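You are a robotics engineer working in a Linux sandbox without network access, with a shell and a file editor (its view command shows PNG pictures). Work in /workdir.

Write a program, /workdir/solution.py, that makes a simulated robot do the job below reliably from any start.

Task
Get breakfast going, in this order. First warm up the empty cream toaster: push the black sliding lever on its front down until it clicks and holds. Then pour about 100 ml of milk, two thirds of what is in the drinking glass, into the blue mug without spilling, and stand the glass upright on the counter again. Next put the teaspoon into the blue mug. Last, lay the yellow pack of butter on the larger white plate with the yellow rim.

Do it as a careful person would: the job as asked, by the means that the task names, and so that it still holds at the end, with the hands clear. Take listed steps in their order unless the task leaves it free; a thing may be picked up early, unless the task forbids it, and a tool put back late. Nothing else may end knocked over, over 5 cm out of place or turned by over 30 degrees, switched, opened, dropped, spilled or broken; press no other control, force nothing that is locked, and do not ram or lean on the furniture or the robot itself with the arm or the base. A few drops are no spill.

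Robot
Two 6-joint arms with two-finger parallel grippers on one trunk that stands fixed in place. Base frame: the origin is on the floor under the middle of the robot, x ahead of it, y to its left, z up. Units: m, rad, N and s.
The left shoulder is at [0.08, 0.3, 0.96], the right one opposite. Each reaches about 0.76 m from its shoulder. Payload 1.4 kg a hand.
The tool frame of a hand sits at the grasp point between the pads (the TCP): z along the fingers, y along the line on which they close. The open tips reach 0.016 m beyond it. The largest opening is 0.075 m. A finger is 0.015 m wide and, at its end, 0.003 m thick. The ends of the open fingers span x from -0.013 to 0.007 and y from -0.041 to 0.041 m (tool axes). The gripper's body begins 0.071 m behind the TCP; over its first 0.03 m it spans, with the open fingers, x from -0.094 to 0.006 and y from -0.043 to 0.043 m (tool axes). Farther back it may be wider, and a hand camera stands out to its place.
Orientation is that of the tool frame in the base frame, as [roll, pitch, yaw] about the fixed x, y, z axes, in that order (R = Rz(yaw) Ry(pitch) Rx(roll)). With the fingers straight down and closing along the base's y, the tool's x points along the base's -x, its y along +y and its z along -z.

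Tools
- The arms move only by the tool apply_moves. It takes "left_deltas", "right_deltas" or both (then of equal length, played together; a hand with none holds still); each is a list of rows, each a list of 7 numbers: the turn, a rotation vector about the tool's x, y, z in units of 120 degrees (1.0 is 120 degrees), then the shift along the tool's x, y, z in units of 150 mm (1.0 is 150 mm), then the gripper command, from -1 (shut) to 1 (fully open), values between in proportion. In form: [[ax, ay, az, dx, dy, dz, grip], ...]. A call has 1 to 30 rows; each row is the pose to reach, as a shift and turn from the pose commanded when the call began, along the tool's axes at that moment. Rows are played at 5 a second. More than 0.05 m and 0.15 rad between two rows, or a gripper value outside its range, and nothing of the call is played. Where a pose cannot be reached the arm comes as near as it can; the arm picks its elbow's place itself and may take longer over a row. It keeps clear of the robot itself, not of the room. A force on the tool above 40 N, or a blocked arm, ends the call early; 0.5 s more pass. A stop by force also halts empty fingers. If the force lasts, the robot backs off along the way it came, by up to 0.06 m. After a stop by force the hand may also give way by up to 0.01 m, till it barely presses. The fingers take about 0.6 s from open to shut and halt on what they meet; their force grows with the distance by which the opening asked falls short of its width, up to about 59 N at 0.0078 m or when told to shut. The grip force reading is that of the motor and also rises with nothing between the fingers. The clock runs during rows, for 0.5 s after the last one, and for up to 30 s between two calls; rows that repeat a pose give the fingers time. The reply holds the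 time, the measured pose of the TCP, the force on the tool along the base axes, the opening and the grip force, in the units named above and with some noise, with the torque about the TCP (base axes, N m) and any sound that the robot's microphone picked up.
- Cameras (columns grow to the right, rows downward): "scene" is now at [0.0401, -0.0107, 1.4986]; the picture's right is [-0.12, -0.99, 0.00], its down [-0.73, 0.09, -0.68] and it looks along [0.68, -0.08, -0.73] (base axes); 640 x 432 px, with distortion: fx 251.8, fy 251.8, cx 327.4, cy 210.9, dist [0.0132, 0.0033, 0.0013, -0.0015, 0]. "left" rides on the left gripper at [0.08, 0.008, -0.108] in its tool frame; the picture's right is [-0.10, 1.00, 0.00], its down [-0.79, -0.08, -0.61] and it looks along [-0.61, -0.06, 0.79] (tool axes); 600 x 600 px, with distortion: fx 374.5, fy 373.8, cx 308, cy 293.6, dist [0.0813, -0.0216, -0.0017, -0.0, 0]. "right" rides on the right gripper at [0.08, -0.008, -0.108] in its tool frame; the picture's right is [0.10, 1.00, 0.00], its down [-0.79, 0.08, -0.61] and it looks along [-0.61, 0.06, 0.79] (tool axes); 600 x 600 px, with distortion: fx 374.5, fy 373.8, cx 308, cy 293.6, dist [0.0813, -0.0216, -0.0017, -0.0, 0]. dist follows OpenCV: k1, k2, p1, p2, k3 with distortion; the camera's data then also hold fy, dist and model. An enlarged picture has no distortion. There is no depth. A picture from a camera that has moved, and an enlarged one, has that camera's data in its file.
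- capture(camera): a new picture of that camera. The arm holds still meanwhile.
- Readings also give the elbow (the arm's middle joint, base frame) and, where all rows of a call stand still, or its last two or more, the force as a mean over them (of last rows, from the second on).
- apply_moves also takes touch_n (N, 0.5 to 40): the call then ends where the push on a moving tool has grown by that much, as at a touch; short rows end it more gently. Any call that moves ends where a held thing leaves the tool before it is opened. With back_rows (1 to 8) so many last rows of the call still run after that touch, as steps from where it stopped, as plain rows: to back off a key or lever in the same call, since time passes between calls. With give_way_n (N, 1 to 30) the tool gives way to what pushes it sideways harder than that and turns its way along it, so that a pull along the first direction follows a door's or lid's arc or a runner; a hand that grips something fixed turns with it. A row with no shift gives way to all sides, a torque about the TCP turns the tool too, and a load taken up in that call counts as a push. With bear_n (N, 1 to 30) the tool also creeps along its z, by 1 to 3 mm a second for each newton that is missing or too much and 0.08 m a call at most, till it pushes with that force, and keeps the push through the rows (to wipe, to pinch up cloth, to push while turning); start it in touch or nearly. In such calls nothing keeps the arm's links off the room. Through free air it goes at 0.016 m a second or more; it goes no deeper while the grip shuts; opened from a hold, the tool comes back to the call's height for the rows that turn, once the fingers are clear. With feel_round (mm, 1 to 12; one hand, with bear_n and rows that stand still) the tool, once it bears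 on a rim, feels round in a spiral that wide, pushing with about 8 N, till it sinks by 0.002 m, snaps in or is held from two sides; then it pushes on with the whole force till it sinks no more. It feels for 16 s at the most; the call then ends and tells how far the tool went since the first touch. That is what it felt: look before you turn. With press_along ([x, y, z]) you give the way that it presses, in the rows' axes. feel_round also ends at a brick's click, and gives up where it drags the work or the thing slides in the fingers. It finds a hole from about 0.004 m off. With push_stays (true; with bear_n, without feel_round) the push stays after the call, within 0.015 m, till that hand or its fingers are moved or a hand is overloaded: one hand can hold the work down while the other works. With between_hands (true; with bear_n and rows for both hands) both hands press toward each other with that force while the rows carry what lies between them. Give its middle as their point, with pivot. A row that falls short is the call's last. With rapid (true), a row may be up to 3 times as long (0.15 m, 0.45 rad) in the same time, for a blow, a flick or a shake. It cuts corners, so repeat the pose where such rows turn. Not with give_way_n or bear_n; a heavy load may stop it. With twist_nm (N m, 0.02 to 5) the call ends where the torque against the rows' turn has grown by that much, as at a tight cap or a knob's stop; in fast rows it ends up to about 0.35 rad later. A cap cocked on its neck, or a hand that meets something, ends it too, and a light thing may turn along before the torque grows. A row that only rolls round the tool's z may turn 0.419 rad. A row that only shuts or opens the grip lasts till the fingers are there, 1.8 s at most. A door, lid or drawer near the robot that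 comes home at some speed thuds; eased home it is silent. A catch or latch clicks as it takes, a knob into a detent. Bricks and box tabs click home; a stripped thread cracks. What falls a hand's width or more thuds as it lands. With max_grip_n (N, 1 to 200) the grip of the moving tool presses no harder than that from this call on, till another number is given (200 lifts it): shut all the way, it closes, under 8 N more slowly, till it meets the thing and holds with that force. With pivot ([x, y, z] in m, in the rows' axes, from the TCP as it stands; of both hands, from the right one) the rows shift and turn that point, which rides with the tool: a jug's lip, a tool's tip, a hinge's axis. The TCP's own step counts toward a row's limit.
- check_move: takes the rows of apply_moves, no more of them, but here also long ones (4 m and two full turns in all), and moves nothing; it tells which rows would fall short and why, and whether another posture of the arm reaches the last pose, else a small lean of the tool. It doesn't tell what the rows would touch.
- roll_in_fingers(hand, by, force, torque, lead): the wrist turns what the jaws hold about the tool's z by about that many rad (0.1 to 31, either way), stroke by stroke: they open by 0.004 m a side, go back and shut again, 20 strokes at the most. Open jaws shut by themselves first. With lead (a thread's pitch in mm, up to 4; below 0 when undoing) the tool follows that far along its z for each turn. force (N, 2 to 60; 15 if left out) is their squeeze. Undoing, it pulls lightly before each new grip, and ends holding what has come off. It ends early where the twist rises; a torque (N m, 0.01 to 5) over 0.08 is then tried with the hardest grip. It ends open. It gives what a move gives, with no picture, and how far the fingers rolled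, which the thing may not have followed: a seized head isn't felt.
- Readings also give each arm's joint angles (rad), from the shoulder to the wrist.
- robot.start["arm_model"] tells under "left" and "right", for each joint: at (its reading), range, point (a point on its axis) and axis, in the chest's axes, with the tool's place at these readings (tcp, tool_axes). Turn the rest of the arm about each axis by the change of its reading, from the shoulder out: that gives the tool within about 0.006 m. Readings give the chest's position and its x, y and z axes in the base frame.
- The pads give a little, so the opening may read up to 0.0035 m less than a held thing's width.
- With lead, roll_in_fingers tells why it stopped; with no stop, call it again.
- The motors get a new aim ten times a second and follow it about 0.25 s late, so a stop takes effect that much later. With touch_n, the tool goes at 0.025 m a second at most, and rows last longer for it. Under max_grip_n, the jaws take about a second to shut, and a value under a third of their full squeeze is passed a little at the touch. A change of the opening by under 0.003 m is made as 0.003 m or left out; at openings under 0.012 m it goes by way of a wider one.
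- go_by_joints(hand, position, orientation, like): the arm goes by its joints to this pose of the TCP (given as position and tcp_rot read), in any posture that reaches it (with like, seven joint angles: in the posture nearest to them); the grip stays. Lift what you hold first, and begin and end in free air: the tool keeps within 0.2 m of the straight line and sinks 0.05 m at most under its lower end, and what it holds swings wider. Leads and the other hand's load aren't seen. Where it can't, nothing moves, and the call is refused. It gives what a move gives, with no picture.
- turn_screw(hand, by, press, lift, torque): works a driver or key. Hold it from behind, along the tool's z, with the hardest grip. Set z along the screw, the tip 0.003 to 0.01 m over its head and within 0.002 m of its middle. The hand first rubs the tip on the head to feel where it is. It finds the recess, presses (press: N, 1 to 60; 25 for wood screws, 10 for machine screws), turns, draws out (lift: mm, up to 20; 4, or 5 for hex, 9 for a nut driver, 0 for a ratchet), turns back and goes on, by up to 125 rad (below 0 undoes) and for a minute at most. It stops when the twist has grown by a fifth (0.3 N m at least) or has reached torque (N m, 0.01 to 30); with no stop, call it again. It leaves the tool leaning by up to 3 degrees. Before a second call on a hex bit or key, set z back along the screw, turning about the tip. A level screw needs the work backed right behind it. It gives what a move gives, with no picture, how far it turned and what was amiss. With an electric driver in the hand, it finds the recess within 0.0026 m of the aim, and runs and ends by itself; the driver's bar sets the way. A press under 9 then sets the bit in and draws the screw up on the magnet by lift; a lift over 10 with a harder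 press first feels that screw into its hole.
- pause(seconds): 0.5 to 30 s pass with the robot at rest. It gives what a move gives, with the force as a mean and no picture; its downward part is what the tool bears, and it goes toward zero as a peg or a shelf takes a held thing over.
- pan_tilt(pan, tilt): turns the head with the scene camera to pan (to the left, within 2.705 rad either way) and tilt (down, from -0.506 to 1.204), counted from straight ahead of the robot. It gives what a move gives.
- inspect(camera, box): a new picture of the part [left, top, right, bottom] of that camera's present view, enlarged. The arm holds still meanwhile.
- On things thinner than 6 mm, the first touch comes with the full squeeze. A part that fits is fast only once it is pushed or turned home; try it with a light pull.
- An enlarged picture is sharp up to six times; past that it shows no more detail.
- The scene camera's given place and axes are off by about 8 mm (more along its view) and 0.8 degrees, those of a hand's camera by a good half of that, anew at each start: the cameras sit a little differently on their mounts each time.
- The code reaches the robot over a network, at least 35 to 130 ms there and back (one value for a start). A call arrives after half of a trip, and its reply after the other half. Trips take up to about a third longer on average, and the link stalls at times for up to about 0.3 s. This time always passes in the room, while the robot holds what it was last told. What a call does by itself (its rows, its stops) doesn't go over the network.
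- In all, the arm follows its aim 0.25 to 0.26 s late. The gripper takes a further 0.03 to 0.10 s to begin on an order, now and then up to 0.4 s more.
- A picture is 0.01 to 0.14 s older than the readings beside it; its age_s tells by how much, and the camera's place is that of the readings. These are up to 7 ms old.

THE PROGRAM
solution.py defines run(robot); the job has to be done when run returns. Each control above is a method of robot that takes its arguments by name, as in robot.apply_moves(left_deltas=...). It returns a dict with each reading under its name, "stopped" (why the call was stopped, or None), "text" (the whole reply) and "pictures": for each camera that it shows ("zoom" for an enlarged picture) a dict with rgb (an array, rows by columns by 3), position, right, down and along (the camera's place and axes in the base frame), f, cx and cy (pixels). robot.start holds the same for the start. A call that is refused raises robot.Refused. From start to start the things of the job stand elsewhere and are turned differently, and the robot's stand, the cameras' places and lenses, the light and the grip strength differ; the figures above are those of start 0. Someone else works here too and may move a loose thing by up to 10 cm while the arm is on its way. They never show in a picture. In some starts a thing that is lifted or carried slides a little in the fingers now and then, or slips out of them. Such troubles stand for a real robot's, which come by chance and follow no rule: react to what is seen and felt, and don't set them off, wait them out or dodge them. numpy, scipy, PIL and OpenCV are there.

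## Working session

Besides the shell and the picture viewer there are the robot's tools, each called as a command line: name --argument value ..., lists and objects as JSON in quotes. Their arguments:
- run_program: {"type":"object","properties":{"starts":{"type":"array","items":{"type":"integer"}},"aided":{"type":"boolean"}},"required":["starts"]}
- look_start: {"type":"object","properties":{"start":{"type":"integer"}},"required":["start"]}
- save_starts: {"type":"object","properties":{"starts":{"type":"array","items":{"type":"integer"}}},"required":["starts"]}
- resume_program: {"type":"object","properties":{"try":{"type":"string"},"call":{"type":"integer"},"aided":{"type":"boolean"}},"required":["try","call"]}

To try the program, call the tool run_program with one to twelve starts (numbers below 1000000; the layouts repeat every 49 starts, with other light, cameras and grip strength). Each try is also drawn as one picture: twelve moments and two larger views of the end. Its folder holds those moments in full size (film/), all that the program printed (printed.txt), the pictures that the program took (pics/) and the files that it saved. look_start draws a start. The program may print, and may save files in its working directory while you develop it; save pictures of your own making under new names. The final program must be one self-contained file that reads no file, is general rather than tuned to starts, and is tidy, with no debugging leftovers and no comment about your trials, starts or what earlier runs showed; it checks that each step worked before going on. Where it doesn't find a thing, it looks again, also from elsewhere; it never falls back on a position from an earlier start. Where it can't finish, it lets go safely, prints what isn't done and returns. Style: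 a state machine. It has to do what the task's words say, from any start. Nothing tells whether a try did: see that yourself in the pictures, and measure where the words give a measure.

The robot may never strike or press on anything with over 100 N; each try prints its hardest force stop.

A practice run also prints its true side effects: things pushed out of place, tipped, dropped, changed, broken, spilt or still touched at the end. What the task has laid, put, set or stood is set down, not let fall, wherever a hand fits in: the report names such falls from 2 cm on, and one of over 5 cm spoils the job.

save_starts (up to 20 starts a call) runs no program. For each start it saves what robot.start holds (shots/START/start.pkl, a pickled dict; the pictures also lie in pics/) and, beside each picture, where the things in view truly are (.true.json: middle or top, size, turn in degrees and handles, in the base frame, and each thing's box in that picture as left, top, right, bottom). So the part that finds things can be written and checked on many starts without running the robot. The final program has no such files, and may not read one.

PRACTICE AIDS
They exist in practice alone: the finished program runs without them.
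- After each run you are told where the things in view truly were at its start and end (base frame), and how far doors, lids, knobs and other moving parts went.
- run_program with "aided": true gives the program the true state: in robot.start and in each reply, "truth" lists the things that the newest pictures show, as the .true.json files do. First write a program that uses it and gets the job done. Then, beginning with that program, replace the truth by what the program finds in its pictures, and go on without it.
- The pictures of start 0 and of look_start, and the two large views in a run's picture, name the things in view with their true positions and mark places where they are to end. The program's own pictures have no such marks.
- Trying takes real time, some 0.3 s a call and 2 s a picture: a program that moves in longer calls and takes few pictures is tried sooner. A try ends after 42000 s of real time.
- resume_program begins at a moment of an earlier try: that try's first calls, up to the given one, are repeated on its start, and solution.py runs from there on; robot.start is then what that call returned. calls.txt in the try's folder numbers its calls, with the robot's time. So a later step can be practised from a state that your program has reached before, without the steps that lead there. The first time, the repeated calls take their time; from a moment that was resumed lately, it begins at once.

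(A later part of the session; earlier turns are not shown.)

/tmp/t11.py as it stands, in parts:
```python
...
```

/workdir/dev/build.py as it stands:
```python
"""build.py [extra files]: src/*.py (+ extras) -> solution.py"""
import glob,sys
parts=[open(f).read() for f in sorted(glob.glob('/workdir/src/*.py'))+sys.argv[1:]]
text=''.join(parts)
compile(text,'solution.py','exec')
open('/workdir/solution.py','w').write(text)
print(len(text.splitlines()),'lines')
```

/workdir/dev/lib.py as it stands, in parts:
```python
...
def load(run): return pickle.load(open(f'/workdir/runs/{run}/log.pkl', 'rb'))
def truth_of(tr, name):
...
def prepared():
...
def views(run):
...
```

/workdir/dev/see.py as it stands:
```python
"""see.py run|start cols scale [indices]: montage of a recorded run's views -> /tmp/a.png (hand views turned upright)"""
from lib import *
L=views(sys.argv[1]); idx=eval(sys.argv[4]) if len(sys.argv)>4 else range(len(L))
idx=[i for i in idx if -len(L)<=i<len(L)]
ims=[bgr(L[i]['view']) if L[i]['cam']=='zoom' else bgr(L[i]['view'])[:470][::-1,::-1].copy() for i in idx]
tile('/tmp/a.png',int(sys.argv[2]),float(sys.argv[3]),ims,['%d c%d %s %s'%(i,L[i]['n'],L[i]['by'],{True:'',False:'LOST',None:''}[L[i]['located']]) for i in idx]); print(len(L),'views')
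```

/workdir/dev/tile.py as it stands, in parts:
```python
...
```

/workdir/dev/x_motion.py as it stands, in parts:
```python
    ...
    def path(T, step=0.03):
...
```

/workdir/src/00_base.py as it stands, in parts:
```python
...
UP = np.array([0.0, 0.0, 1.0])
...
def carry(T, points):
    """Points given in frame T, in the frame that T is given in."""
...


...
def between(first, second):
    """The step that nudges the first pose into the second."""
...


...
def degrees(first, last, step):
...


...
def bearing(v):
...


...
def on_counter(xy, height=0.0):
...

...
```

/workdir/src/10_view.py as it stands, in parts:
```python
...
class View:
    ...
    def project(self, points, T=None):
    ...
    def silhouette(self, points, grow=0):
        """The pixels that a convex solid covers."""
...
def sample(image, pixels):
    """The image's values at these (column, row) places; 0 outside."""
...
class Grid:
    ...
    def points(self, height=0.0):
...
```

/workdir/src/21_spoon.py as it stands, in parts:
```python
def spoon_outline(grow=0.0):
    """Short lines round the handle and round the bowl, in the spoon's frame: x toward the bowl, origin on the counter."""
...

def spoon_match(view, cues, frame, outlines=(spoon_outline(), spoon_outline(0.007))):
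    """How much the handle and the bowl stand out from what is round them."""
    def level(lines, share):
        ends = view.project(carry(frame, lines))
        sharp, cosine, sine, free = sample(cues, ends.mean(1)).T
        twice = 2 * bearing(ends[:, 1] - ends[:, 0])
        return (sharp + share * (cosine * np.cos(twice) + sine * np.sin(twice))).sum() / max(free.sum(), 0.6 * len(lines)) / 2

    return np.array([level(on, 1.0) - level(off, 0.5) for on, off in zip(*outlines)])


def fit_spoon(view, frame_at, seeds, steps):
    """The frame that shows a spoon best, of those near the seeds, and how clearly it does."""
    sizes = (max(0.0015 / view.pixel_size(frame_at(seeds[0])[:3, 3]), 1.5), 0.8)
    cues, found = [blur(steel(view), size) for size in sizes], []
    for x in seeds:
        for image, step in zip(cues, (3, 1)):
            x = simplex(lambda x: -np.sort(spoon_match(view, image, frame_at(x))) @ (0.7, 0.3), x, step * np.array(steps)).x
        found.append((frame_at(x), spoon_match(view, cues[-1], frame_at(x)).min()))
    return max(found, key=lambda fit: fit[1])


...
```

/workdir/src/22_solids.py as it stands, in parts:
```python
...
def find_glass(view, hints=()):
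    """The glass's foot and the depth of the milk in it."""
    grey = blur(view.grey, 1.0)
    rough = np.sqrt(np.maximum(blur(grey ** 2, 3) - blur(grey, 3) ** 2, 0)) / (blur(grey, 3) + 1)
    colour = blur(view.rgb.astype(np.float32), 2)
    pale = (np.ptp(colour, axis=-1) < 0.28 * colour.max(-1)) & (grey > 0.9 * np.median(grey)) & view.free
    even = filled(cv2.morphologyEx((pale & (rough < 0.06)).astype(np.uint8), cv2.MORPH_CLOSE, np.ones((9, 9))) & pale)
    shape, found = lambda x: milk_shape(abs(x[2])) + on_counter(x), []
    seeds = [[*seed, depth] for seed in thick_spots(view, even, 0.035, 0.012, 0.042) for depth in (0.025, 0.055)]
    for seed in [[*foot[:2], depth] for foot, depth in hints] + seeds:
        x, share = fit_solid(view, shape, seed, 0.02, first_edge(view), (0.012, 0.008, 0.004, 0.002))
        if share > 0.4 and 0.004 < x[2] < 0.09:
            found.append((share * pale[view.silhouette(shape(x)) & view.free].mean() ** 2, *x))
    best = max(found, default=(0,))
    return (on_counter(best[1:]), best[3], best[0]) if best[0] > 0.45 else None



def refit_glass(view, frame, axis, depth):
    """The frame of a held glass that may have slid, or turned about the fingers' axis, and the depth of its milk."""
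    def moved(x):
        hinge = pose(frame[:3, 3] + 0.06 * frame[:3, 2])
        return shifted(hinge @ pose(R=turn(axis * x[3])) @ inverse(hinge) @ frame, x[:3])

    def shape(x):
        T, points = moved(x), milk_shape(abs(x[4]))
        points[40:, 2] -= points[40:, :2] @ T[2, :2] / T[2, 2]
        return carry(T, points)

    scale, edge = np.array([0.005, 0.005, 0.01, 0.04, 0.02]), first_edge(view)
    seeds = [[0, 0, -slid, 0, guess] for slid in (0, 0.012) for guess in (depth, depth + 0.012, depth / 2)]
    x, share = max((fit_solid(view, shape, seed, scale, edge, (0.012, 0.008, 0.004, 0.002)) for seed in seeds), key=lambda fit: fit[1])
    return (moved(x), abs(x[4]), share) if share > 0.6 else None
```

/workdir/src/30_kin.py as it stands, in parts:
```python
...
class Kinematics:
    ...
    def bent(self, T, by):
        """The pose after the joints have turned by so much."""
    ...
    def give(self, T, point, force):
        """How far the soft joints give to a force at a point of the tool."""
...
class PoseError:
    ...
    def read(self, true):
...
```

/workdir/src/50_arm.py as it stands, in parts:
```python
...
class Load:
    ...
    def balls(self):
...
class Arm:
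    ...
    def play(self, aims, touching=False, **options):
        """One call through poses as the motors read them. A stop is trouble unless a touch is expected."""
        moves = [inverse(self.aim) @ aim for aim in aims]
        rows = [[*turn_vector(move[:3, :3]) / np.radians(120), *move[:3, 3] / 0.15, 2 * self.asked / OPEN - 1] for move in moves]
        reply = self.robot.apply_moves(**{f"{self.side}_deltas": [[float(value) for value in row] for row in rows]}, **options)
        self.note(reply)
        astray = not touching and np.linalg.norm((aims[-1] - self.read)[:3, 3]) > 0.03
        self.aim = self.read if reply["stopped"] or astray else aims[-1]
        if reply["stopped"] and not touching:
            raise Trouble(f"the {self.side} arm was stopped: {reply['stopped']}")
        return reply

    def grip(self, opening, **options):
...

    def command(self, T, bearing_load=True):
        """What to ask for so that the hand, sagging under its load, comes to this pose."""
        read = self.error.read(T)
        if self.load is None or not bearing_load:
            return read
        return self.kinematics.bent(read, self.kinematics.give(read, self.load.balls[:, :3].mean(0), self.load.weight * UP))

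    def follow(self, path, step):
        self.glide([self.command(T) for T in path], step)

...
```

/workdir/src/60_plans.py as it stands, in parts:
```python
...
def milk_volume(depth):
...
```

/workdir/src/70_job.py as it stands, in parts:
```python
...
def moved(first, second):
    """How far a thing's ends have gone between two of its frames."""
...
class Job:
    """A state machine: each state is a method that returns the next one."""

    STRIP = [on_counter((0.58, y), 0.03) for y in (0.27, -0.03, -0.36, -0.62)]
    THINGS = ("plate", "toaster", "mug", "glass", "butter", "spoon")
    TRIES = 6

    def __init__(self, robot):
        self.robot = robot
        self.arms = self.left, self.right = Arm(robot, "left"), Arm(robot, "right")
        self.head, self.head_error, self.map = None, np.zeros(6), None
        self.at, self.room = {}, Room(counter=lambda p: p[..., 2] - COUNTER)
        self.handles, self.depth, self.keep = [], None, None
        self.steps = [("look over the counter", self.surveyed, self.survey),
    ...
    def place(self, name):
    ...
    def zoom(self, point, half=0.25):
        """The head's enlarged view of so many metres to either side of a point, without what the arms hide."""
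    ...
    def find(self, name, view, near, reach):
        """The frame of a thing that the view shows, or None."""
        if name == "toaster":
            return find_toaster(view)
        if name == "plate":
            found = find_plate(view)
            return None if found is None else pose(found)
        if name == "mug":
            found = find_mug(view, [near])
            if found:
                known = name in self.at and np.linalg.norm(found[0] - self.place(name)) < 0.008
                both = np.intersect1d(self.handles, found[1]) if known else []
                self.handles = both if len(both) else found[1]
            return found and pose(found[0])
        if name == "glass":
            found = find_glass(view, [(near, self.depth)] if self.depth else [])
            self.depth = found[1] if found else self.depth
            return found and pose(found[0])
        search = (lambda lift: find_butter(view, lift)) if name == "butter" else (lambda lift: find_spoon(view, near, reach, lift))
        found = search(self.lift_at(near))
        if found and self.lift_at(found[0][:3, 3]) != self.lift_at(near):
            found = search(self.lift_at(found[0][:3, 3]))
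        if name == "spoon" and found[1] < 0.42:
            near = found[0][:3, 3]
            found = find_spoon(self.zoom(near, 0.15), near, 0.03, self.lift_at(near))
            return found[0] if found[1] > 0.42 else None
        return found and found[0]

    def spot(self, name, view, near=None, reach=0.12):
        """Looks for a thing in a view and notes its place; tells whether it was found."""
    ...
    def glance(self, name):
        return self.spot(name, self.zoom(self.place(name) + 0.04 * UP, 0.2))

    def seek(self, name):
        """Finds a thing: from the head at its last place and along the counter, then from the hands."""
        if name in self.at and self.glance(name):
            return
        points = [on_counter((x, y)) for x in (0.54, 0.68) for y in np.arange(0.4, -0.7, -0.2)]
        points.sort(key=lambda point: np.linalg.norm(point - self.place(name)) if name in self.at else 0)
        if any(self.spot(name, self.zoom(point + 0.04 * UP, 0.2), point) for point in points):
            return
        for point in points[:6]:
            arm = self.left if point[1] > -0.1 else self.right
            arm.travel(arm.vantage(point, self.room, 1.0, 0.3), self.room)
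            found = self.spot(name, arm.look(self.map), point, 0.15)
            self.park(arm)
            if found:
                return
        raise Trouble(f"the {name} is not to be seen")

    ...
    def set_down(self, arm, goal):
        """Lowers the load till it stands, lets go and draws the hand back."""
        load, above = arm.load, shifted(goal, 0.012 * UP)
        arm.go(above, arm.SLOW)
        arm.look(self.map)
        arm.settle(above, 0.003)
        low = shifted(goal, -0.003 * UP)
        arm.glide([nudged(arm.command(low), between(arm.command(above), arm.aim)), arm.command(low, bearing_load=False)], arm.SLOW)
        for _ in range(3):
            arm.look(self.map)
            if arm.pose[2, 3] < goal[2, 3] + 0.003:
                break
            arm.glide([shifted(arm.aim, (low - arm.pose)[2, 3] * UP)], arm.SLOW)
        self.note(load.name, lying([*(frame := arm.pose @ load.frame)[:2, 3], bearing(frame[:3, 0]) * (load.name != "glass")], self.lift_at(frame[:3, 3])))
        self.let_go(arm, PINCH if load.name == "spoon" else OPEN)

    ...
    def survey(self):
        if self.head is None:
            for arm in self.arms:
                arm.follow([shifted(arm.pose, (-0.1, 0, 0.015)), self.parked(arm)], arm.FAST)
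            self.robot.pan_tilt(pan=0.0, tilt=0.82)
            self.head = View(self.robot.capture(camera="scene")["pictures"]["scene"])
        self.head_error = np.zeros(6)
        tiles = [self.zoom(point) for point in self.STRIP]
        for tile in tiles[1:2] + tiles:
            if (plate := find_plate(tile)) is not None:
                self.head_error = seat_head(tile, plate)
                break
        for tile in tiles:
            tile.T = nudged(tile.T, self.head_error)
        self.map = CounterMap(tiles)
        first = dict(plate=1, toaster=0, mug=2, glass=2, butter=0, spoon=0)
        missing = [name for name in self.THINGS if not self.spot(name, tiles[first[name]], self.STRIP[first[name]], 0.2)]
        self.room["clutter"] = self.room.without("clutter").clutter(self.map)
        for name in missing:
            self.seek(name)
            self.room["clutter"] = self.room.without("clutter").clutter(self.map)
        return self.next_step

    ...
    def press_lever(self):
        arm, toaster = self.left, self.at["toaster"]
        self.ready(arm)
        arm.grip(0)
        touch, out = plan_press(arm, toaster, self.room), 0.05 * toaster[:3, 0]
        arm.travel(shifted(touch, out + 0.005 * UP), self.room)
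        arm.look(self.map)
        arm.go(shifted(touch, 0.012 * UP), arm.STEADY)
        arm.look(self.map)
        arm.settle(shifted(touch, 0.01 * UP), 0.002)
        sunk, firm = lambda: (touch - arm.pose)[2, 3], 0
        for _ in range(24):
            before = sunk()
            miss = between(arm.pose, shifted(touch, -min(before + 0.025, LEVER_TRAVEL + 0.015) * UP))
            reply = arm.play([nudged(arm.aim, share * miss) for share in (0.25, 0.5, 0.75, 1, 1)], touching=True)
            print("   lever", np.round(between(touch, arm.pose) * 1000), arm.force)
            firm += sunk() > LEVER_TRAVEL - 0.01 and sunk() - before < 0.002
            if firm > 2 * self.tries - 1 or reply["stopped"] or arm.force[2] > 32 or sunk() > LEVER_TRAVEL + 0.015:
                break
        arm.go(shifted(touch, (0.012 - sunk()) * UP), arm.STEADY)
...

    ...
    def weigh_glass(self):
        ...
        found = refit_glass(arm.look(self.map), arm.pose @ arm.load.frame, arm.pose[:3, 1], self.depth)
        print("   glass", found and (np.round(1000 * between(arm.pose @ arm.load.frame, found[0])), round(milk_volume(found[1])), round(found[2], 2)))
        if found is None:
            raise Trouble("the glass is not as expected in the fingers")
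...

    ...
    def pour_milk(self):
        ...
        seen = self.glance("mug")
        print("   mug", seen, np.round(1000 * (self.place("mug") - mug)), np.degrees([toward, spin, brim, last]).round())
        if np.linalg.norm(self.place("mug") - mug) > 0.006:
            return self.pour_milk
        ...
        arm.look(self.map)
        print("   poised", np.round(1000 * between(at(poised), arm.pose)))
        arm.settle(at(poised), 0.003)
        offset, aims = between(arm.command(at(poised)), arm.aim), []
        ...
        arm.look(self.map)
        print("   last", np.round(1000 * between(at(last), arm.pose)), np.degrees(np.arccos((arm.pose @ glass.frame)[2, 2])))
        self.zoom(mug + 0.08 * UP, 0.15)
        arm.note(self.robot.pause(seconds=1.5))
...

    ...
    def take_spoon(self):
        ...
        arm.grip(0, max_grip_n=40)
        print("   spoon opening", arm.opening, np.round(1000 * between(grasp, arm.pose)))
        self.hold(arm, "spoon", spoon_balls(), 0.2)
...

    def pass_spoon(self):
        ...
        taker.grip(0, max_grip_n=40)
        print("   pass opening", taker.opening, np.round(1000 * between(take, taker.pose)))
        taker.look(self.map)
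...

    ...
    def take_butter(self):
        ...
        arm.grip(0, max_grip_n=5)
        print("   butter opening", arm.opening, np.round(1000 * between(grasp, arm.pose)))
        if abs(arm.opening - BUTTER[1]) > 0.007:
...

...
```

View /tmp/a.png

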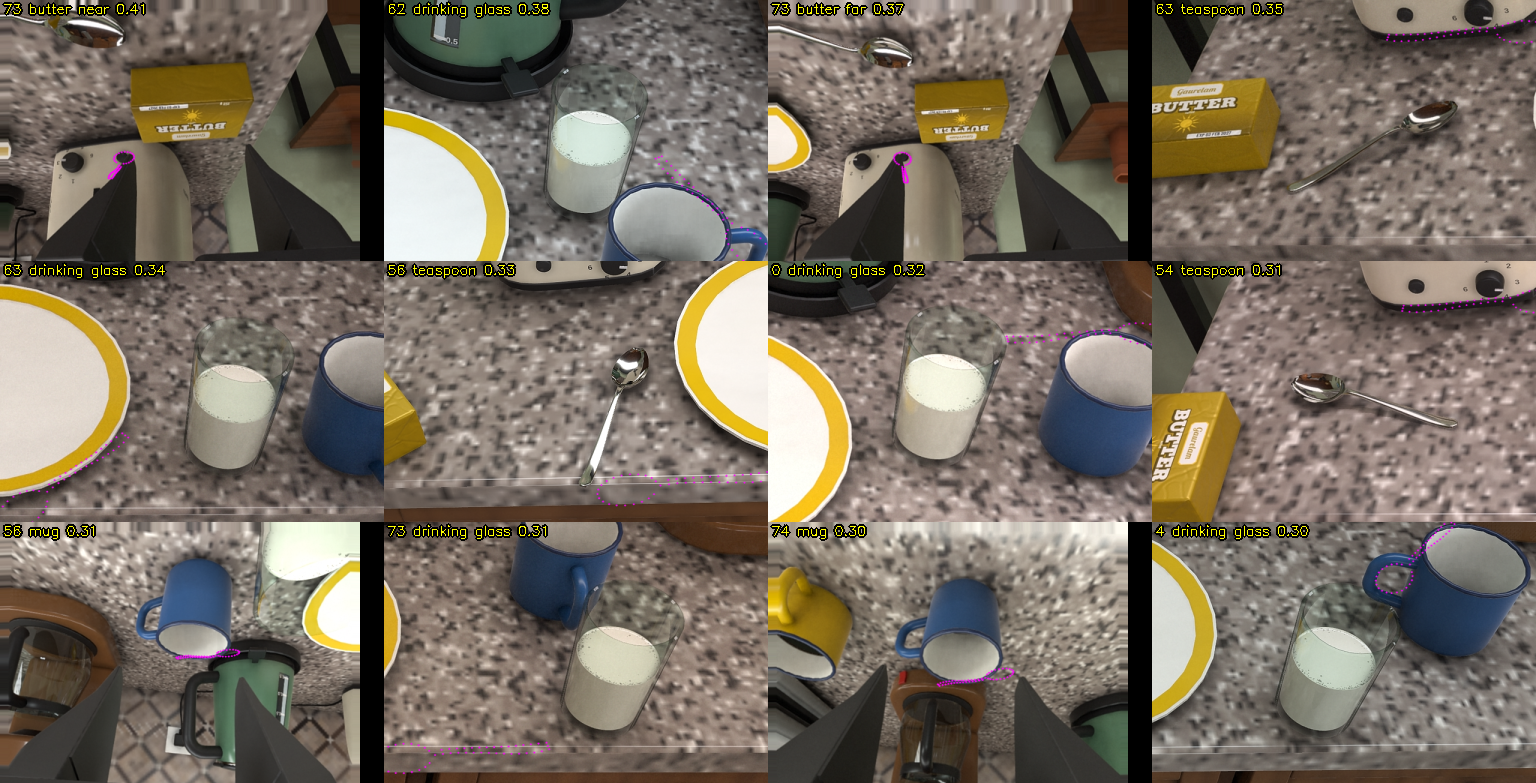

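```bash
cd /workdir && python3 - <<'E'
p='/workdir/src/21_spoon.py'; s=open(p).read()
old=s[s.index("def spoon_match"):s.index("def fit_spoon")]
new='''def spoon_match(view, cues, frame, outlines=[spoon_outline(grow) for grow in (0, 0.007, -0.006)]):
    """How much the handle, the bowl's rim and its inside stand out from what is round them."""
    def level(lines):
        ends = view.project(carry(frame, lines))
        sharp, cosine, sine, free = sample(cues, ends.mean(1)).T
        twice = 2 * bearing(ends[:, 1] - ends[:, 0])
        return np.array([sharp.sum(), (cosine * np.cos(twice) + sine * np.sin(twice)).sum()]) / max(free.sum(), 0.6 * len(lines))

    on, off = ([level(lines) for lines in outline] for outline in outlines[:2])
    return np.array([on[k] @ (0.5, 0.5) - off[k] @ (0.5, 0.25) for k in (0, 1)] + [level(outlines[2][1])[0] - off[1][0]])


'''
s=s.replace(old,new).replace("@ (0.7, 0.3)","@ (0.5, 0.3, 0.2)").replace("spoon_match(view, cues[-1], frame_at(x)).min()","np.sort(spoon_match(view, cues[-1], frame_at(x))) @ (0.7, 0.3, 0)")
open(p,'w').write(s)
E
python3 /tmp/t11.py
```

```text
0 tile 0.37(1,1)/0.21 teas 0.51(2,1)/0.29 spoo 0.49(2,0)/0.24 spoo 0.42(3,3)/0.19 [0.34 0.37 0.26 0.21]
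1 tile 0.38(2,0)/0.17 teas 0.44(2,0)/0.14 spoo 0.47(2,-0)/0.28 spoo 0.35(3,-1)/0.17 [0.18 0.21 0.25 0.29]
4 tile 0.40(3,1)/0.24 teas 0.57(4,1)/0.32 spoo 0.44(3,0)/0.28 spoo 0.18(122,-150)/0.14 [0.27 0.22 0.19 0.22]
51 tile 0.40(3,-1)/0.25 teas 0.48(1,-0)/0.26 spoo 0.49(3,-1)/0.24 spoo 0.42(3,2)/0.22 [0.16 0.26 0.23 0.28]
52 tile 0.46(1,-0)/0.29 teas 0.58(2,-0)/0.18 spoo 0.41(3,-1)/0.30 spoo 0.41(3,-0)/0.15 [0.23 0.19 0.17 0.23]
54 tile 0.45(2,-1)/0.23 teas 0.55(2,-1)/0.18 spoo 0.52(2,-3)/0.23 spoo 0.53(1,-1)/0.20 [0.21 0.34 0.29 0.25]
56 tile 0.46(3,1)/0.16 teas 0.49(4,1)/0.22 spoo 0.31(4,1)/0.23 spoo 0.36(4,1)/0.30 [0.22 0.2  0.24 0.32]
62 tile 0.33(3,0)/0.19 teas 0.44(3,0)/0.25 spoo 0.36(3,-0)/0.23 spoo 0.37(3,-0)/0.20 [0.31 0.37 0.29 0.26]
63 tile 0.38(2,1)/0.17 teas 0.48(3,1)/0.17 spoo 0.42(2,-0)/0.17 spoo 0.43(1,-1)/0.18 [0.27 0.2  0.21 0.26]
73 tile 0.39(2,-1)/0.23 teas 0.42(1,-1)/0.21 spoo 0.46(2,-0)/0.27 spoo 0.48(3,-0)/0.19 [0.2  0.39 0.41 0.22]
74 tile 0.47(2,-1)/0.21 teas 0.54(1,-1)/0.14 spoo 0.45(1,-1)/0.19 spoo 0.44(0,-0)/0.20 [0.18 0.23 0.18 0.24]
0.4830915675018773
0 [0.5304 0.2006] 0.42
4 [0.6567 0.2102] 0.19
5 [0.7117 0.3015] 0.18
6 [0.3958 0.309 ] 0.14
7 [0.5299 0.2003] 0.44
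8 [0.5296 0.2001] 0.51
```

```bash
cd /workdir && python3 - <<'E'
p='/workdir/src/21_spoon.py'; s=open(p).read()
old=s[s.index("def spoon_match"):s.index("def fit_spoon")]
new='''def spoon_match(view, cues, frame, outlines=(spoon_outline(), spoon_outline(0.007))):
    """How much the handle and the bowl stand out from what is round them."""
    def level(lines, share):
        ends = view.project(carry(frame, lines))
        sharp, cosine, sine, free = sample(cues, ends.mean(1)).T
        twice = 2 * bearing(ends[:, 1] - ends[:, 0])
        return (sharp + share * (cosine * np.cos(twice) + sine * np.sin(twice))).sum() / max(free.sum(), 0.6 * len(lines)) / 2

    return np.array([level(on, 1.0) - level(off, 0.5) for on, off in zip(*outlines)])


'''
s=s.replace(old,new).replace("@ (0.5, 0.3, 0.2)","@ (0.7, 0.3)").replace("np.sort(spoon_match(view, cues[-1], frame_at(x))) @ (0.7, 0.3, 0)","spoon_match(view, cues[-1], frame_at(x)).min()")
open(p,'w').write(s)
p='/workdir/src/22_solids.py'; s=open(p).read()
old=s[s.index("            found.append((share * pale["):s.index("    best = max(found, default=(0,))")]
new='''            inside = view.silhouette(shape(x)) & view.free
            under = view.silhouette(shape(x) - 0.012 * UP) & ~view.silhouette(shape(x) - 0.003 * UP)
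            found.append((share * pale[inside].sum() ** 2 / (inside.sum() + 1) ** 2 * (1 - even[under].sum() / (under.sum() + 1)), *x))
'''
s=s.replace(old,new).replace("\n\n\n\ndef refit","\n\n\ndef refit")
open(p,'w').write(s)
E
cat > /tmp/t14.py <<'E'
import sys; sys.path.insert(0,'/workdir/dev')
from lib import *
D=prepared()
fmt=lambda f,c:'none' if f is None else '%.0f/%.0f/%.2f'%(1000*np.linalg.norm((f[0]-c)[:2]),1000*f[1],f[2])
for s,d in D.items():
    o=[]
    for k,w in enumerate(d['views']):
        if 'glass' in w['tag'] or k==3:
            t=truth_of(w['truth'],'drinking glass')
            if t: o.append(w['tag'][-5:]+' '+fmt(find_glass(w['view']),on_counter(np.array(t['centre'])[:2]+d['offset'][:2])))
    print(s,*o)
L=views('010_start0'); c=on_counter((0.5777,-0.1918))
print([fmt(find_glass(L[i]['view']),c) for i in (2,14,17,18,19,20,21,22)])
L=views('009_start0'); print([fmt(find_glass(L[i]['view']),c) for i in (2,22,23,24,41)])
E
python3 /tmp/t14.py
```

```text
0 tile 2/56/0.92 glass 2/56/0.87 ass60 2/56/0.87 ass45 2/56/0.88 ass30 2/56/0.92
1 tile 2/57/0.98 glass 2/57/0.94 ass60 2/56/0.89 ass45 2/56/0.93 ass30 2/56/0.95
4 tile 3/56/0.88 glass 2/56/0.88 ass60 3/56/0.89 ass45 3/56/0.91 ass30 3/56/0.91
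51 tile 2/56/0.87 glass 2/56/0.89 ass60 2/56/0.88 ass30 1/56/0.87
52 tile 2/56/0.91 glass 2/56/0.87 ass60 2/56/0.93 ass30 2/56/0.95
54 tile 2/56/0.93 glass 2/56/0.92 ass60 2/56/0.92 ass30 none
56 tile 4/56/0.89 glass 3/56/0.89 ass60 3/56/0.91 ass30 3/56/0.89
62 tile 2/56/0.96 glass 2/56/0.93 ass60 none
63 tile 2/56/0.95 glass 2/56/0.92 ass60 2/56/0.87 ass30 1/56/0.90
73 tile 3/56/0.91 glass 2/56/0.90 ass60 3/56/0.90 ass30 none
74 tile 2/56/0.94 glass 2/56/0.91 ass60 2/56/0.90 ass30 none
['0/56/0.93', '0/56/0.85', '7/56/1.00', '7/56/0.89', '7/56/0.91', '7/56/0.96', '7/56/0.96', 'none']
['0/56/0.91', '0/56/0.96', '1/56/0.95', 'none', '4/29/0.80']
```

```bash
cd /workdir && python3 - <<'E'
p='/workdir/src/50_arm.py'; s=open(p).read()
s=s.replace('''        astray = not touching and np.linalg.norm((aims[-1] - self.read)[:3, 3]) > 0.03
        self.aim = self.read if reply["stopped"] or astray else aims[-1]
''','''        astray = not touching and np.linalg.norm((aims[-1] - self.bearing_load(self.read))[:3, 3]) > 0.04
        self.aim = self.bearing_load(self.read) if reply["stopped"] or astray else aims[-1]
''')
old=s[s.index("    def command(self, T"):s.index("    def follow(")]
new='''    def bearing_load(self, read):
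        """What to ask for so that the hand, sagging under its load, comes to this reading."""
        if self.load is None:
            return read
        return self.kinematics.bent(read, self.kinematics.give(read, self.load.balls[:, :3].mean(0), self.load.weight * UP))

    def command(self, T):
        return self.bearing_load(self.error.read(T))

'''
s=s.replace(old,new)
open(p,'w').write(s)
p='/workdir/src/70_job.py'; s=open(p).read()
s=s.replace("arm.command(low, bearing_load=False)","arm.error.read(low)")
old=s[s.index('''        if name == "spoon" and found[1] < 0.42:'''):s.index("        return found and found[0]\n")]
new='''        if name == "spoon" and found[1] < (0.22 if reach < 0.05 and moved(self.at[name], found[0]) < 0.012 else 0.4):
            return None
'''
s=s.replace(old,new)
s=s.replace('''self.spot(name, self.zoom(self.place(name) + 0.04 * UP, 0.2))''','''self.spot(name, self.zoom(self.place(name) + 0.03 * UP, 0.16))''')
s=s.replace('''        points = [on_counter((x, y)) for x in (0.54, 0.68) for y in np.arange(0.4, -0.7, -0.2)]
        points.sort(key=lambda point: np.linalg.norm(point - self.place(name)) if name in self.at else 0)
        if any(self.spot(name, self.zoom(point + 0.04 * UP, 0.2), point) for point in points):
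''','''        points = [on_counter((x, y)) for x in (0.54, 0.68) for y in np.arange(0.36, -0.7, -0.16)]
        points.sort(key=lambda point: np.linalg.norm(point - (self.place(name) if name in self.at else on_counter((0.55, self.THINGS[name])))))
        if any(self.spot(name, self.zoom(point + 0.03 * UP, 0.16), point) for point in points):
''')
s=s.replace('''    THINGS = ("plate", "toaster", "mug", "glass", "butter", "spoon")
''','''    THINGS = dict(plate=0.0, toaster=0.2, mug=-0.35, glass=-0.25, butter=0.3, spoon=0.2)  # where along the counter the search begins
''')
s=s.replace('''        first = dict(plate=1, toaster=0, mug=2, glass=2, butter=0, spoon=0)
        missing = [name for name in self.THINGS if not self.spot(name, tiles[first[name]], self.STRIP[first[name]], 0.2)]
''','''        nearest = {name: np.abs(np.array(self.STRIP)[:, 1] - y).argmin() for name, y in self.THINGS.items()}
        missing = [name for name, k in nearest.items() if name == "spoon" or not self.spot(name, tiles[k], self.STRIP[k])]
''')
open(p,'w').write(s)
E
python3 dev/build.py dev/x_rec.py
```

```text
1810 lines
```

run_program --starts '[0]' --aided true

```text
start 0: the program ran to its end; ended at 279 s after 157 calls; force stops 0; side effects: none; picture: runs/011_start0/film.png
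truly, at the start (base frame, m): toaster lever middle [0.761, 0.198, 1.016], slid to -0.0 (shut 0.0, open 0.076); drinking glass middle [0.578, -0.21, 0.945], turned -104.0 degrees; enamel mug middle [0.569, -0.354, 0.93], turned -106.0 degrees; breakfast counter top [0.77, -1.25, 0.89], turned -90.0 degrees; teaspoon middle [0.533, 0.185, 0.897], turned -124.0 degrees; butter pack middle [0.531, 0.314, 0.91], turned 20.0 degrees; plate middle [0.58, -0.02, 0.899], turned 0.0 degrees; toaster browning dial middle [0.655, 0.157, 0.928], turned to 100.0 degrees (shut 0.0, open 250.0); kettle switch middle [0.707, -0.163, 0.928], turned to 0.0 degrees (shut 0.0, open 14.0); tea drawer middle [0.681, -0.435, 0.724], slid to 0.0 (shut 0.0, open 0.359); enamel mug middle [0.543, -0.624, 0.93], turned 160.0 degrees; cutlery drawer middle [0.681, 0.108, 0.724], slid to 0.0 (shut 0.0, open 0.359); coffee jug middle [0.742, -0.497, 0.996], turned 176.0 degrees; toaster middle [0.792, 0.201, 0.985], turned -84.0 degrees; kettle middle [0.807, -0.163, 1.004], turned -104.0 degrees; kettle base middle [0.814, -0.133, 0.901], turned -104.0 degrees
truly, at the end (base frame, m): toaster lever middle [0.761, 0.198, 1.016], slid to -0.0 (shut 0.0, open 0.076); drinking glass middle [0.578, -0.209, 0.945], turned -104.0 degrees; enamel mug middle [0.569, -0.354, 0.93], turned -106.0 degrees; butter pack middle [0.579, -0.021, 0.914], turned -30.0 degrees; plate middle [0.58, -0.02, 0.899], turned 0.0 degrees; enamel mug middle [0.543, -0.624, 0.93], turned 160.0 degrees
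truly, parts that move: toaster lever slides from 0 (shut) to 76 (open) mm: -0 at the start, -0 to 76 on the way, -0 at the end; toaster browning dial turns from 0 (shut) to 250 (open) degrees: 100 at the start, 100 to 100 on the way, 100 at the end; kettle switch turns from 0 (shut) to 14 (open) degrees: 0 at the start, 0 to 0 on the way, 0 at the end; tea drawer slides from 0 (shut) to 359 (open) mm: 0 at the start, 0 to 0 on the way, 0 at the end; cutlery drawer slides from 0 (shut) to 359 (open) mm: 0 at the start, 0 to 0 on the way, 0 at the end; toaster cancel button slides from 0 (shut) to 2 (open) mm: -0 at the start, -0 to -0 on the way, -0 at the end; kettle lid turns from 0 (shut) to 82 (open) degrees: -0 at the start, -0 to -0 on the way, -0 at the end; coffee machine switch turns from -7 (shut) to 7 (open) degrees: -7 at the start, -7 to -7 on the way, -7 at the end
   lever [  8.  -2.  -0. -14. -60.  -4.] [ 4.9 -2.2  4.9]
   lever [  5.  -1. -12.  -8. -38.  -1.] [-0.9 -0.3  2.6]
   lever [  4.  -0. -27.  -4. -34.   4.] [-0.3  1.   4.1]
   lever [  5.  -0. -42. -10. -35.   6.] [ 3.1 -1.3  8. ]
   lever [  5.  -1. -56. -10. -31.   2.] [ 2.1 -0.7  8.4]
   lever [  4.  -1. -78.  -2.  -6.   3.] [-0.1  0.2  8.3]
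   lever [  5.  -3. -79. -11. -37.   0.] [ 2.2 -1.8 11.1]
   lever [  5.  -2. -80.  -8. -36.   0.] [-1.5  0.2 11.9]
   glass (array([-0., -0.,  0.,  1., -4.,  0.]), 151, np.float64(0.97))
   glass (array([ 0., -0., -0.,  0., -2., -0.]), 151, np.float64(0.96))
   glass (array([ 0., -0., -0.,  6.,  5., -0.]), 152, np.float64(1.0))
   mug False [0. 0. 0.] [-80.  18.  56.  74.]
   poised [ -2.   0.  -1. -21.   3.  10.]
   last [ -1.   0.  -6. -32.  13.   4.] 72.72653200192804
   glass (array([ 0.,  0., -0.,  3.,  3., -0.]), 60, np.float64(0.98))
   glass (array([-0., -0.,  0.,  1., -5., -0.]), 60, np.float64(0.92))
  [77 heard: pop]
   spoon opening 0.0049 [ 1. -2. -1.  3.  1. 35.]
   pass opening 0.0029 [ 1.  1.  2.  8. -6.  1.]
   butter opening 0.0611 [ 1. -0.  1. -2. -7.  0.]
```

View /workdir/runs/011_start0/film.png

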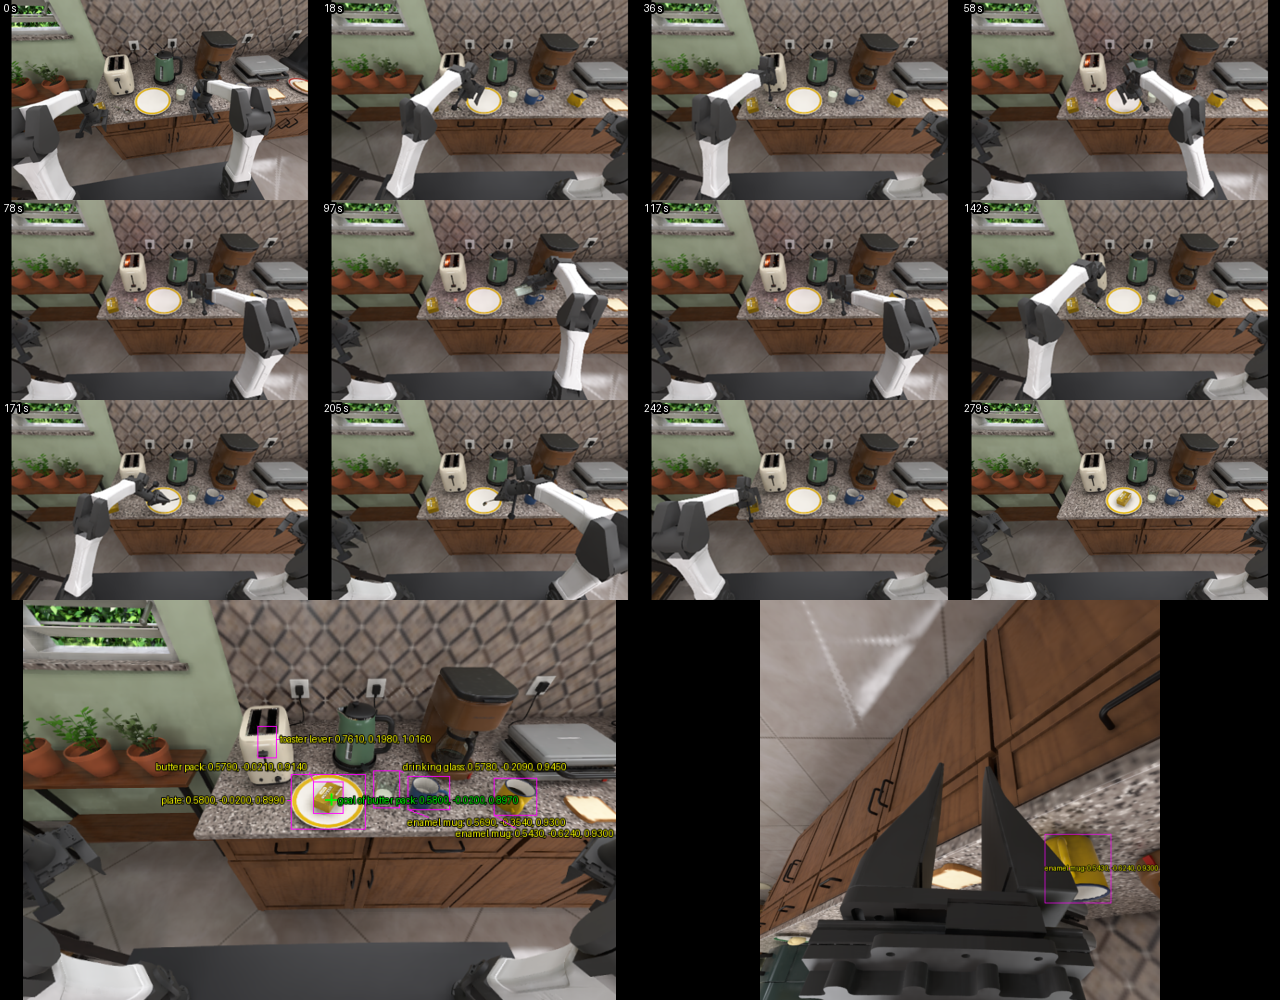

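```bash
cd /workdir; python3 - <<'E'
import sys; sys.path.insert(0,'dev')
from lib import *
L=views('0')
print([(i,e['cam'][0],e['by']) for i,e in enumerate(L)])
E
```

```text
[(0, 'z', 'survey'), (1, 'z', 'survey'), (2, 'z', 'survey'), (3, 'z', 'survey'), (4, 'z', '<genexpr>'), (5, 'z', 'toaster_is_on'), (6, 'l', 'ready'), (7, 'l', 'press_lever'), (8, 'l', 'press_lever'), (9, 'z', 'toaster_is_on'), (10, 'z', 'glance'), (11, 'r', 'ready'), (12, 'z', 'glance'), (13, 'r', 'approach'), (14, 'r', 'approach'), (15, 'r', 'approach'), (16, 'r', 'hold'), (17, 'r', 'weigh_glass'), (18, 'r', 'weigh_glass'), (19, 'z', 'glance'), (20, 'r', 'weigh_glass'), (21, 'z', 'glance'), (22, 'r', 'pour_milk'), (23, 'r', 'pour_milk'), (24, 'z', 'pour_milk'), (25, 'r', 'weigh_glass'), (26, 'r', 'weigh_glass'), (27, 'r', 'set_down'), (28, 'r', 'set_down'), (29, 'z', 'glance'), (30, 'z', 'glance'), (31, 'z', 'glance'), (32, 'l', 'approach'), (33, 'l', 'approach'), (34, 'l', 'approach'), (35, 'l', 'hold'), (36, 'l', 'take_spoon'), (37, 'l', 'pass_spoon'), (38, 'z', 'pass_spoon'), (39, 'r', 'pass_spoon'), (40, 'r', 'pass_spoon'), (41, 'z', 'pass_spoon'), (42, 'l', 'pass_spoon'), (43, 'r', 'pass_spoon'), (44, 'r', 'pass_spoon'), (45, 'l', 'pass_spoon'), (46, 'z', 'pass_spoon'), (47, 'z', 'glance'), (48, 'r', 'put_spoon'), (49, 'z', 'put_spoon'), (50, 'r', 'put_spoon'), (51, 'z', 'put_spoon'), (52, 'r', 'put_spoon'), (53, 'z', 'glance'), (54, 'z', 'glance'), (55, 'z', 'glance'), (56, 'l', 'approach'), (57, 'l', 'approach'), (58, 'l', 'approach'), (59, 'l', 'hold'), (60, 'l', 'take_butter'), (61, 'z', 'glance'), (62, 'l', 'lay_butter'), (63, 'l', 'set_down'), (64, 'l', 'set_down'), (65, 'z', 'glance'), (66, 'z', 'glance')]
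```

```bash
cd /workdir && python3 dev/see.py 0 5 0.52 "list(range(32,47))+list(range(48,54))+[21,24,29,66]"
```

```text
67 views
```

View /tmp/a.png

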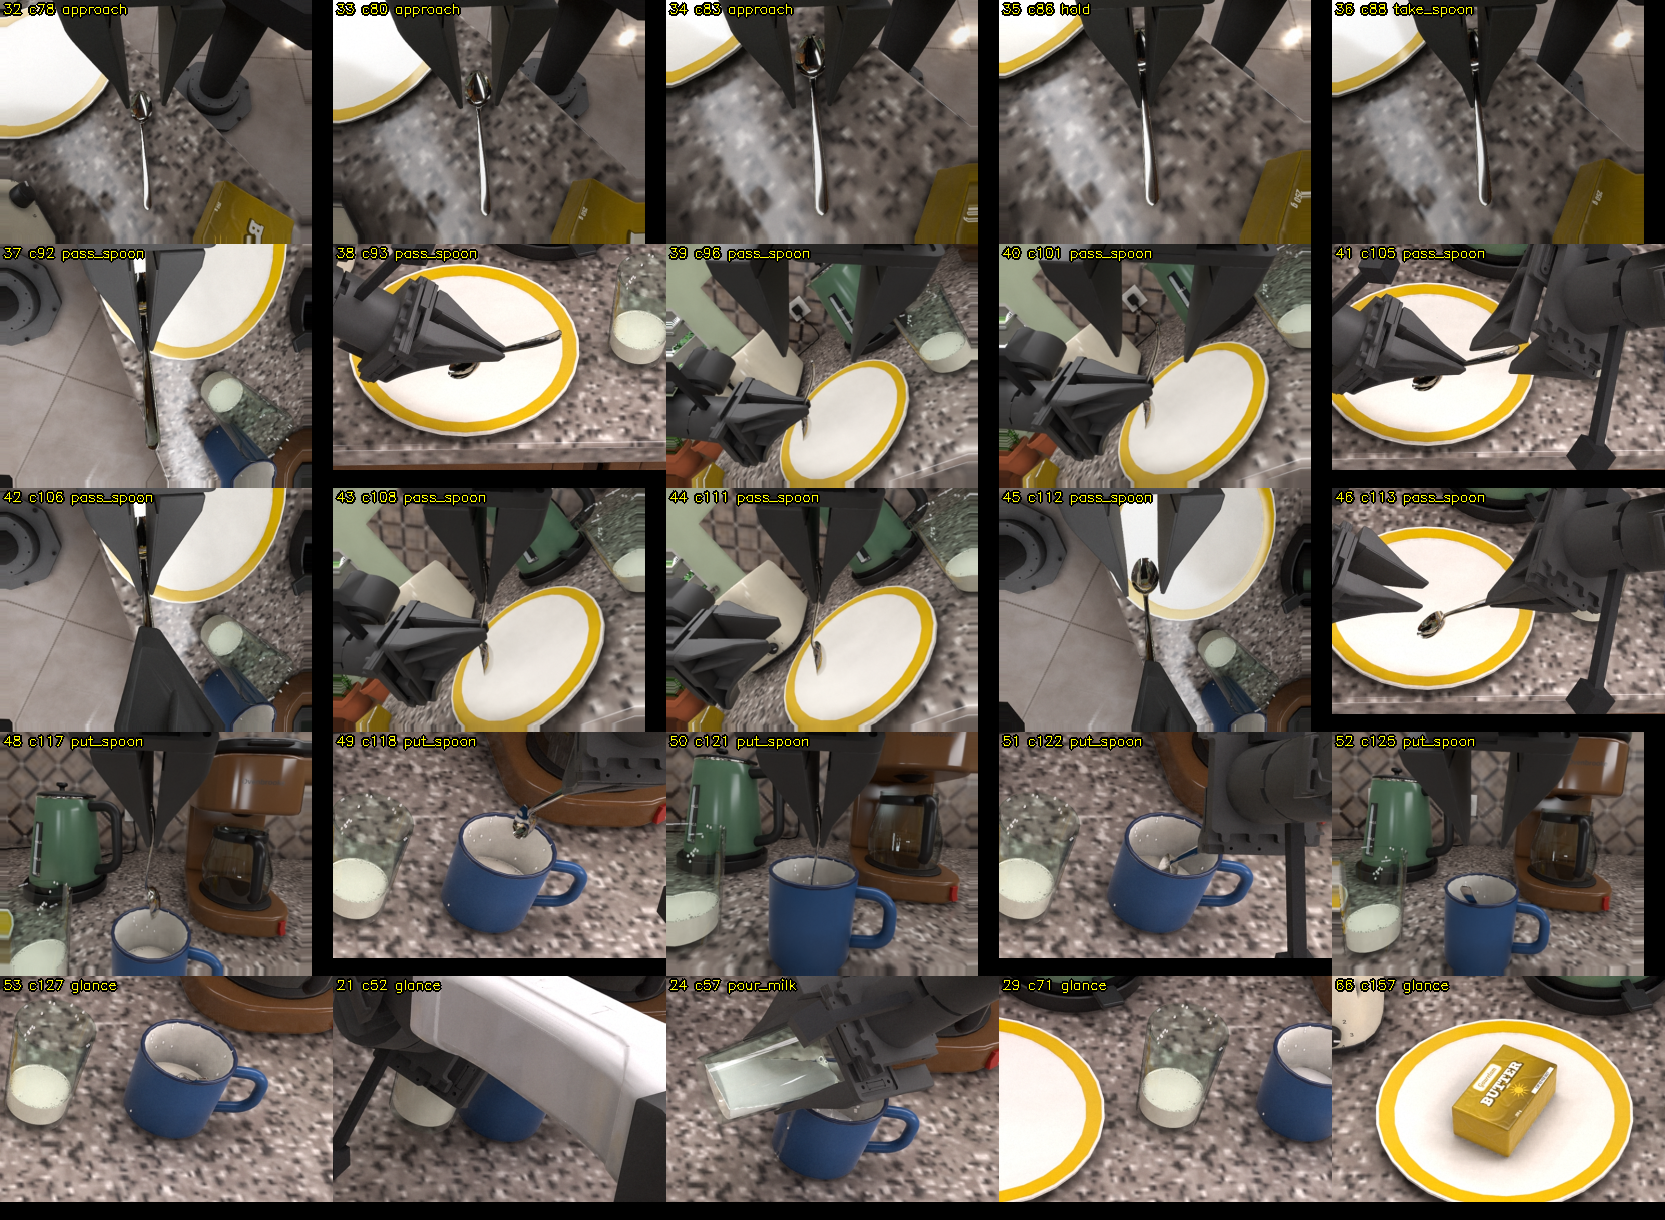

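```bash
cd /workdir && python3 - <<'E'
p='/workdir/src/70_job.py'; s=open(p).read()
s=s.replace('''            print("   lever", np.round(between(touch, arm.pose) * 1000), arm.force)
''','''            print("%.0f/%.0f" % (1000 * sunk(), arm.force[2]), end=" ")
''')
s=s.replace('''        print("   glass", found and (np.round(1000 * between(arm.pose @ arm.load.frame, found[0])), round(milk_volume(found[1])), round(found[2], 2)))
''','''        print(found and "g%.0f/%.0fml/%.2f" % (1000 * moved(arm.pose @ arm.load.frame, found[0]), milk_volume(found[1]), found[2]), end=" ")
''')
s=s.replace('''        print("   mug", seen, np.round(1000 * (self.place("mug") - mug)), np.degrees([toward, spin, brim, last]).round())
''','''        print("mug", seen, "%.0f" % (1000 * np.linalg.norm(self.place("mug") - mug)), end=" ")
''')
s=s.replace('''        print("   poised", np.round(1000 * between(at(poised), arm.pose)))
''','')
s=s.replace('''        print("   last", np.round(1000 * between(at(last), arm.pose)), np.degrees(np.arccos((arm.pose @ glass.frame)[2, 2])))
''','''        print("last", np.round(1000 * between(at(last), arm.pose)[:3]), "%.1f/%.1f" % (np.degrees(np.arccos((arm.pose @ glass.frame)[2, 2])), np.degrees(last)), end=" ")
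''')
s=s.replace('''print("   spoon opening", arm.opening, np.round(1000 * between(grasp, arm.pose)))''','''print("spoon", arm.opening, end=" ")''')
s=s.replace('''print("   pass opening", taker.opening, np.round(1000 * between(take, taker.pose)))''','''print("pass", taker.opening, end=" ")''')
s=s.replace('''print("   butter opening", arm.opening, np.round(1000 * between(grasp, arm.pose)))''','''print("butter", arm.opening, end=" ")''')
s=s.replace('''        arm.grip(0)
        touch, out''','''        arm.grip(0)
        print("empty", arm.opening, end=" ")
        touch, out''')
open(p,'w').write(s)
E
python3 dev/build.py dev/x_rec.py
```

```text
1810 lines
```

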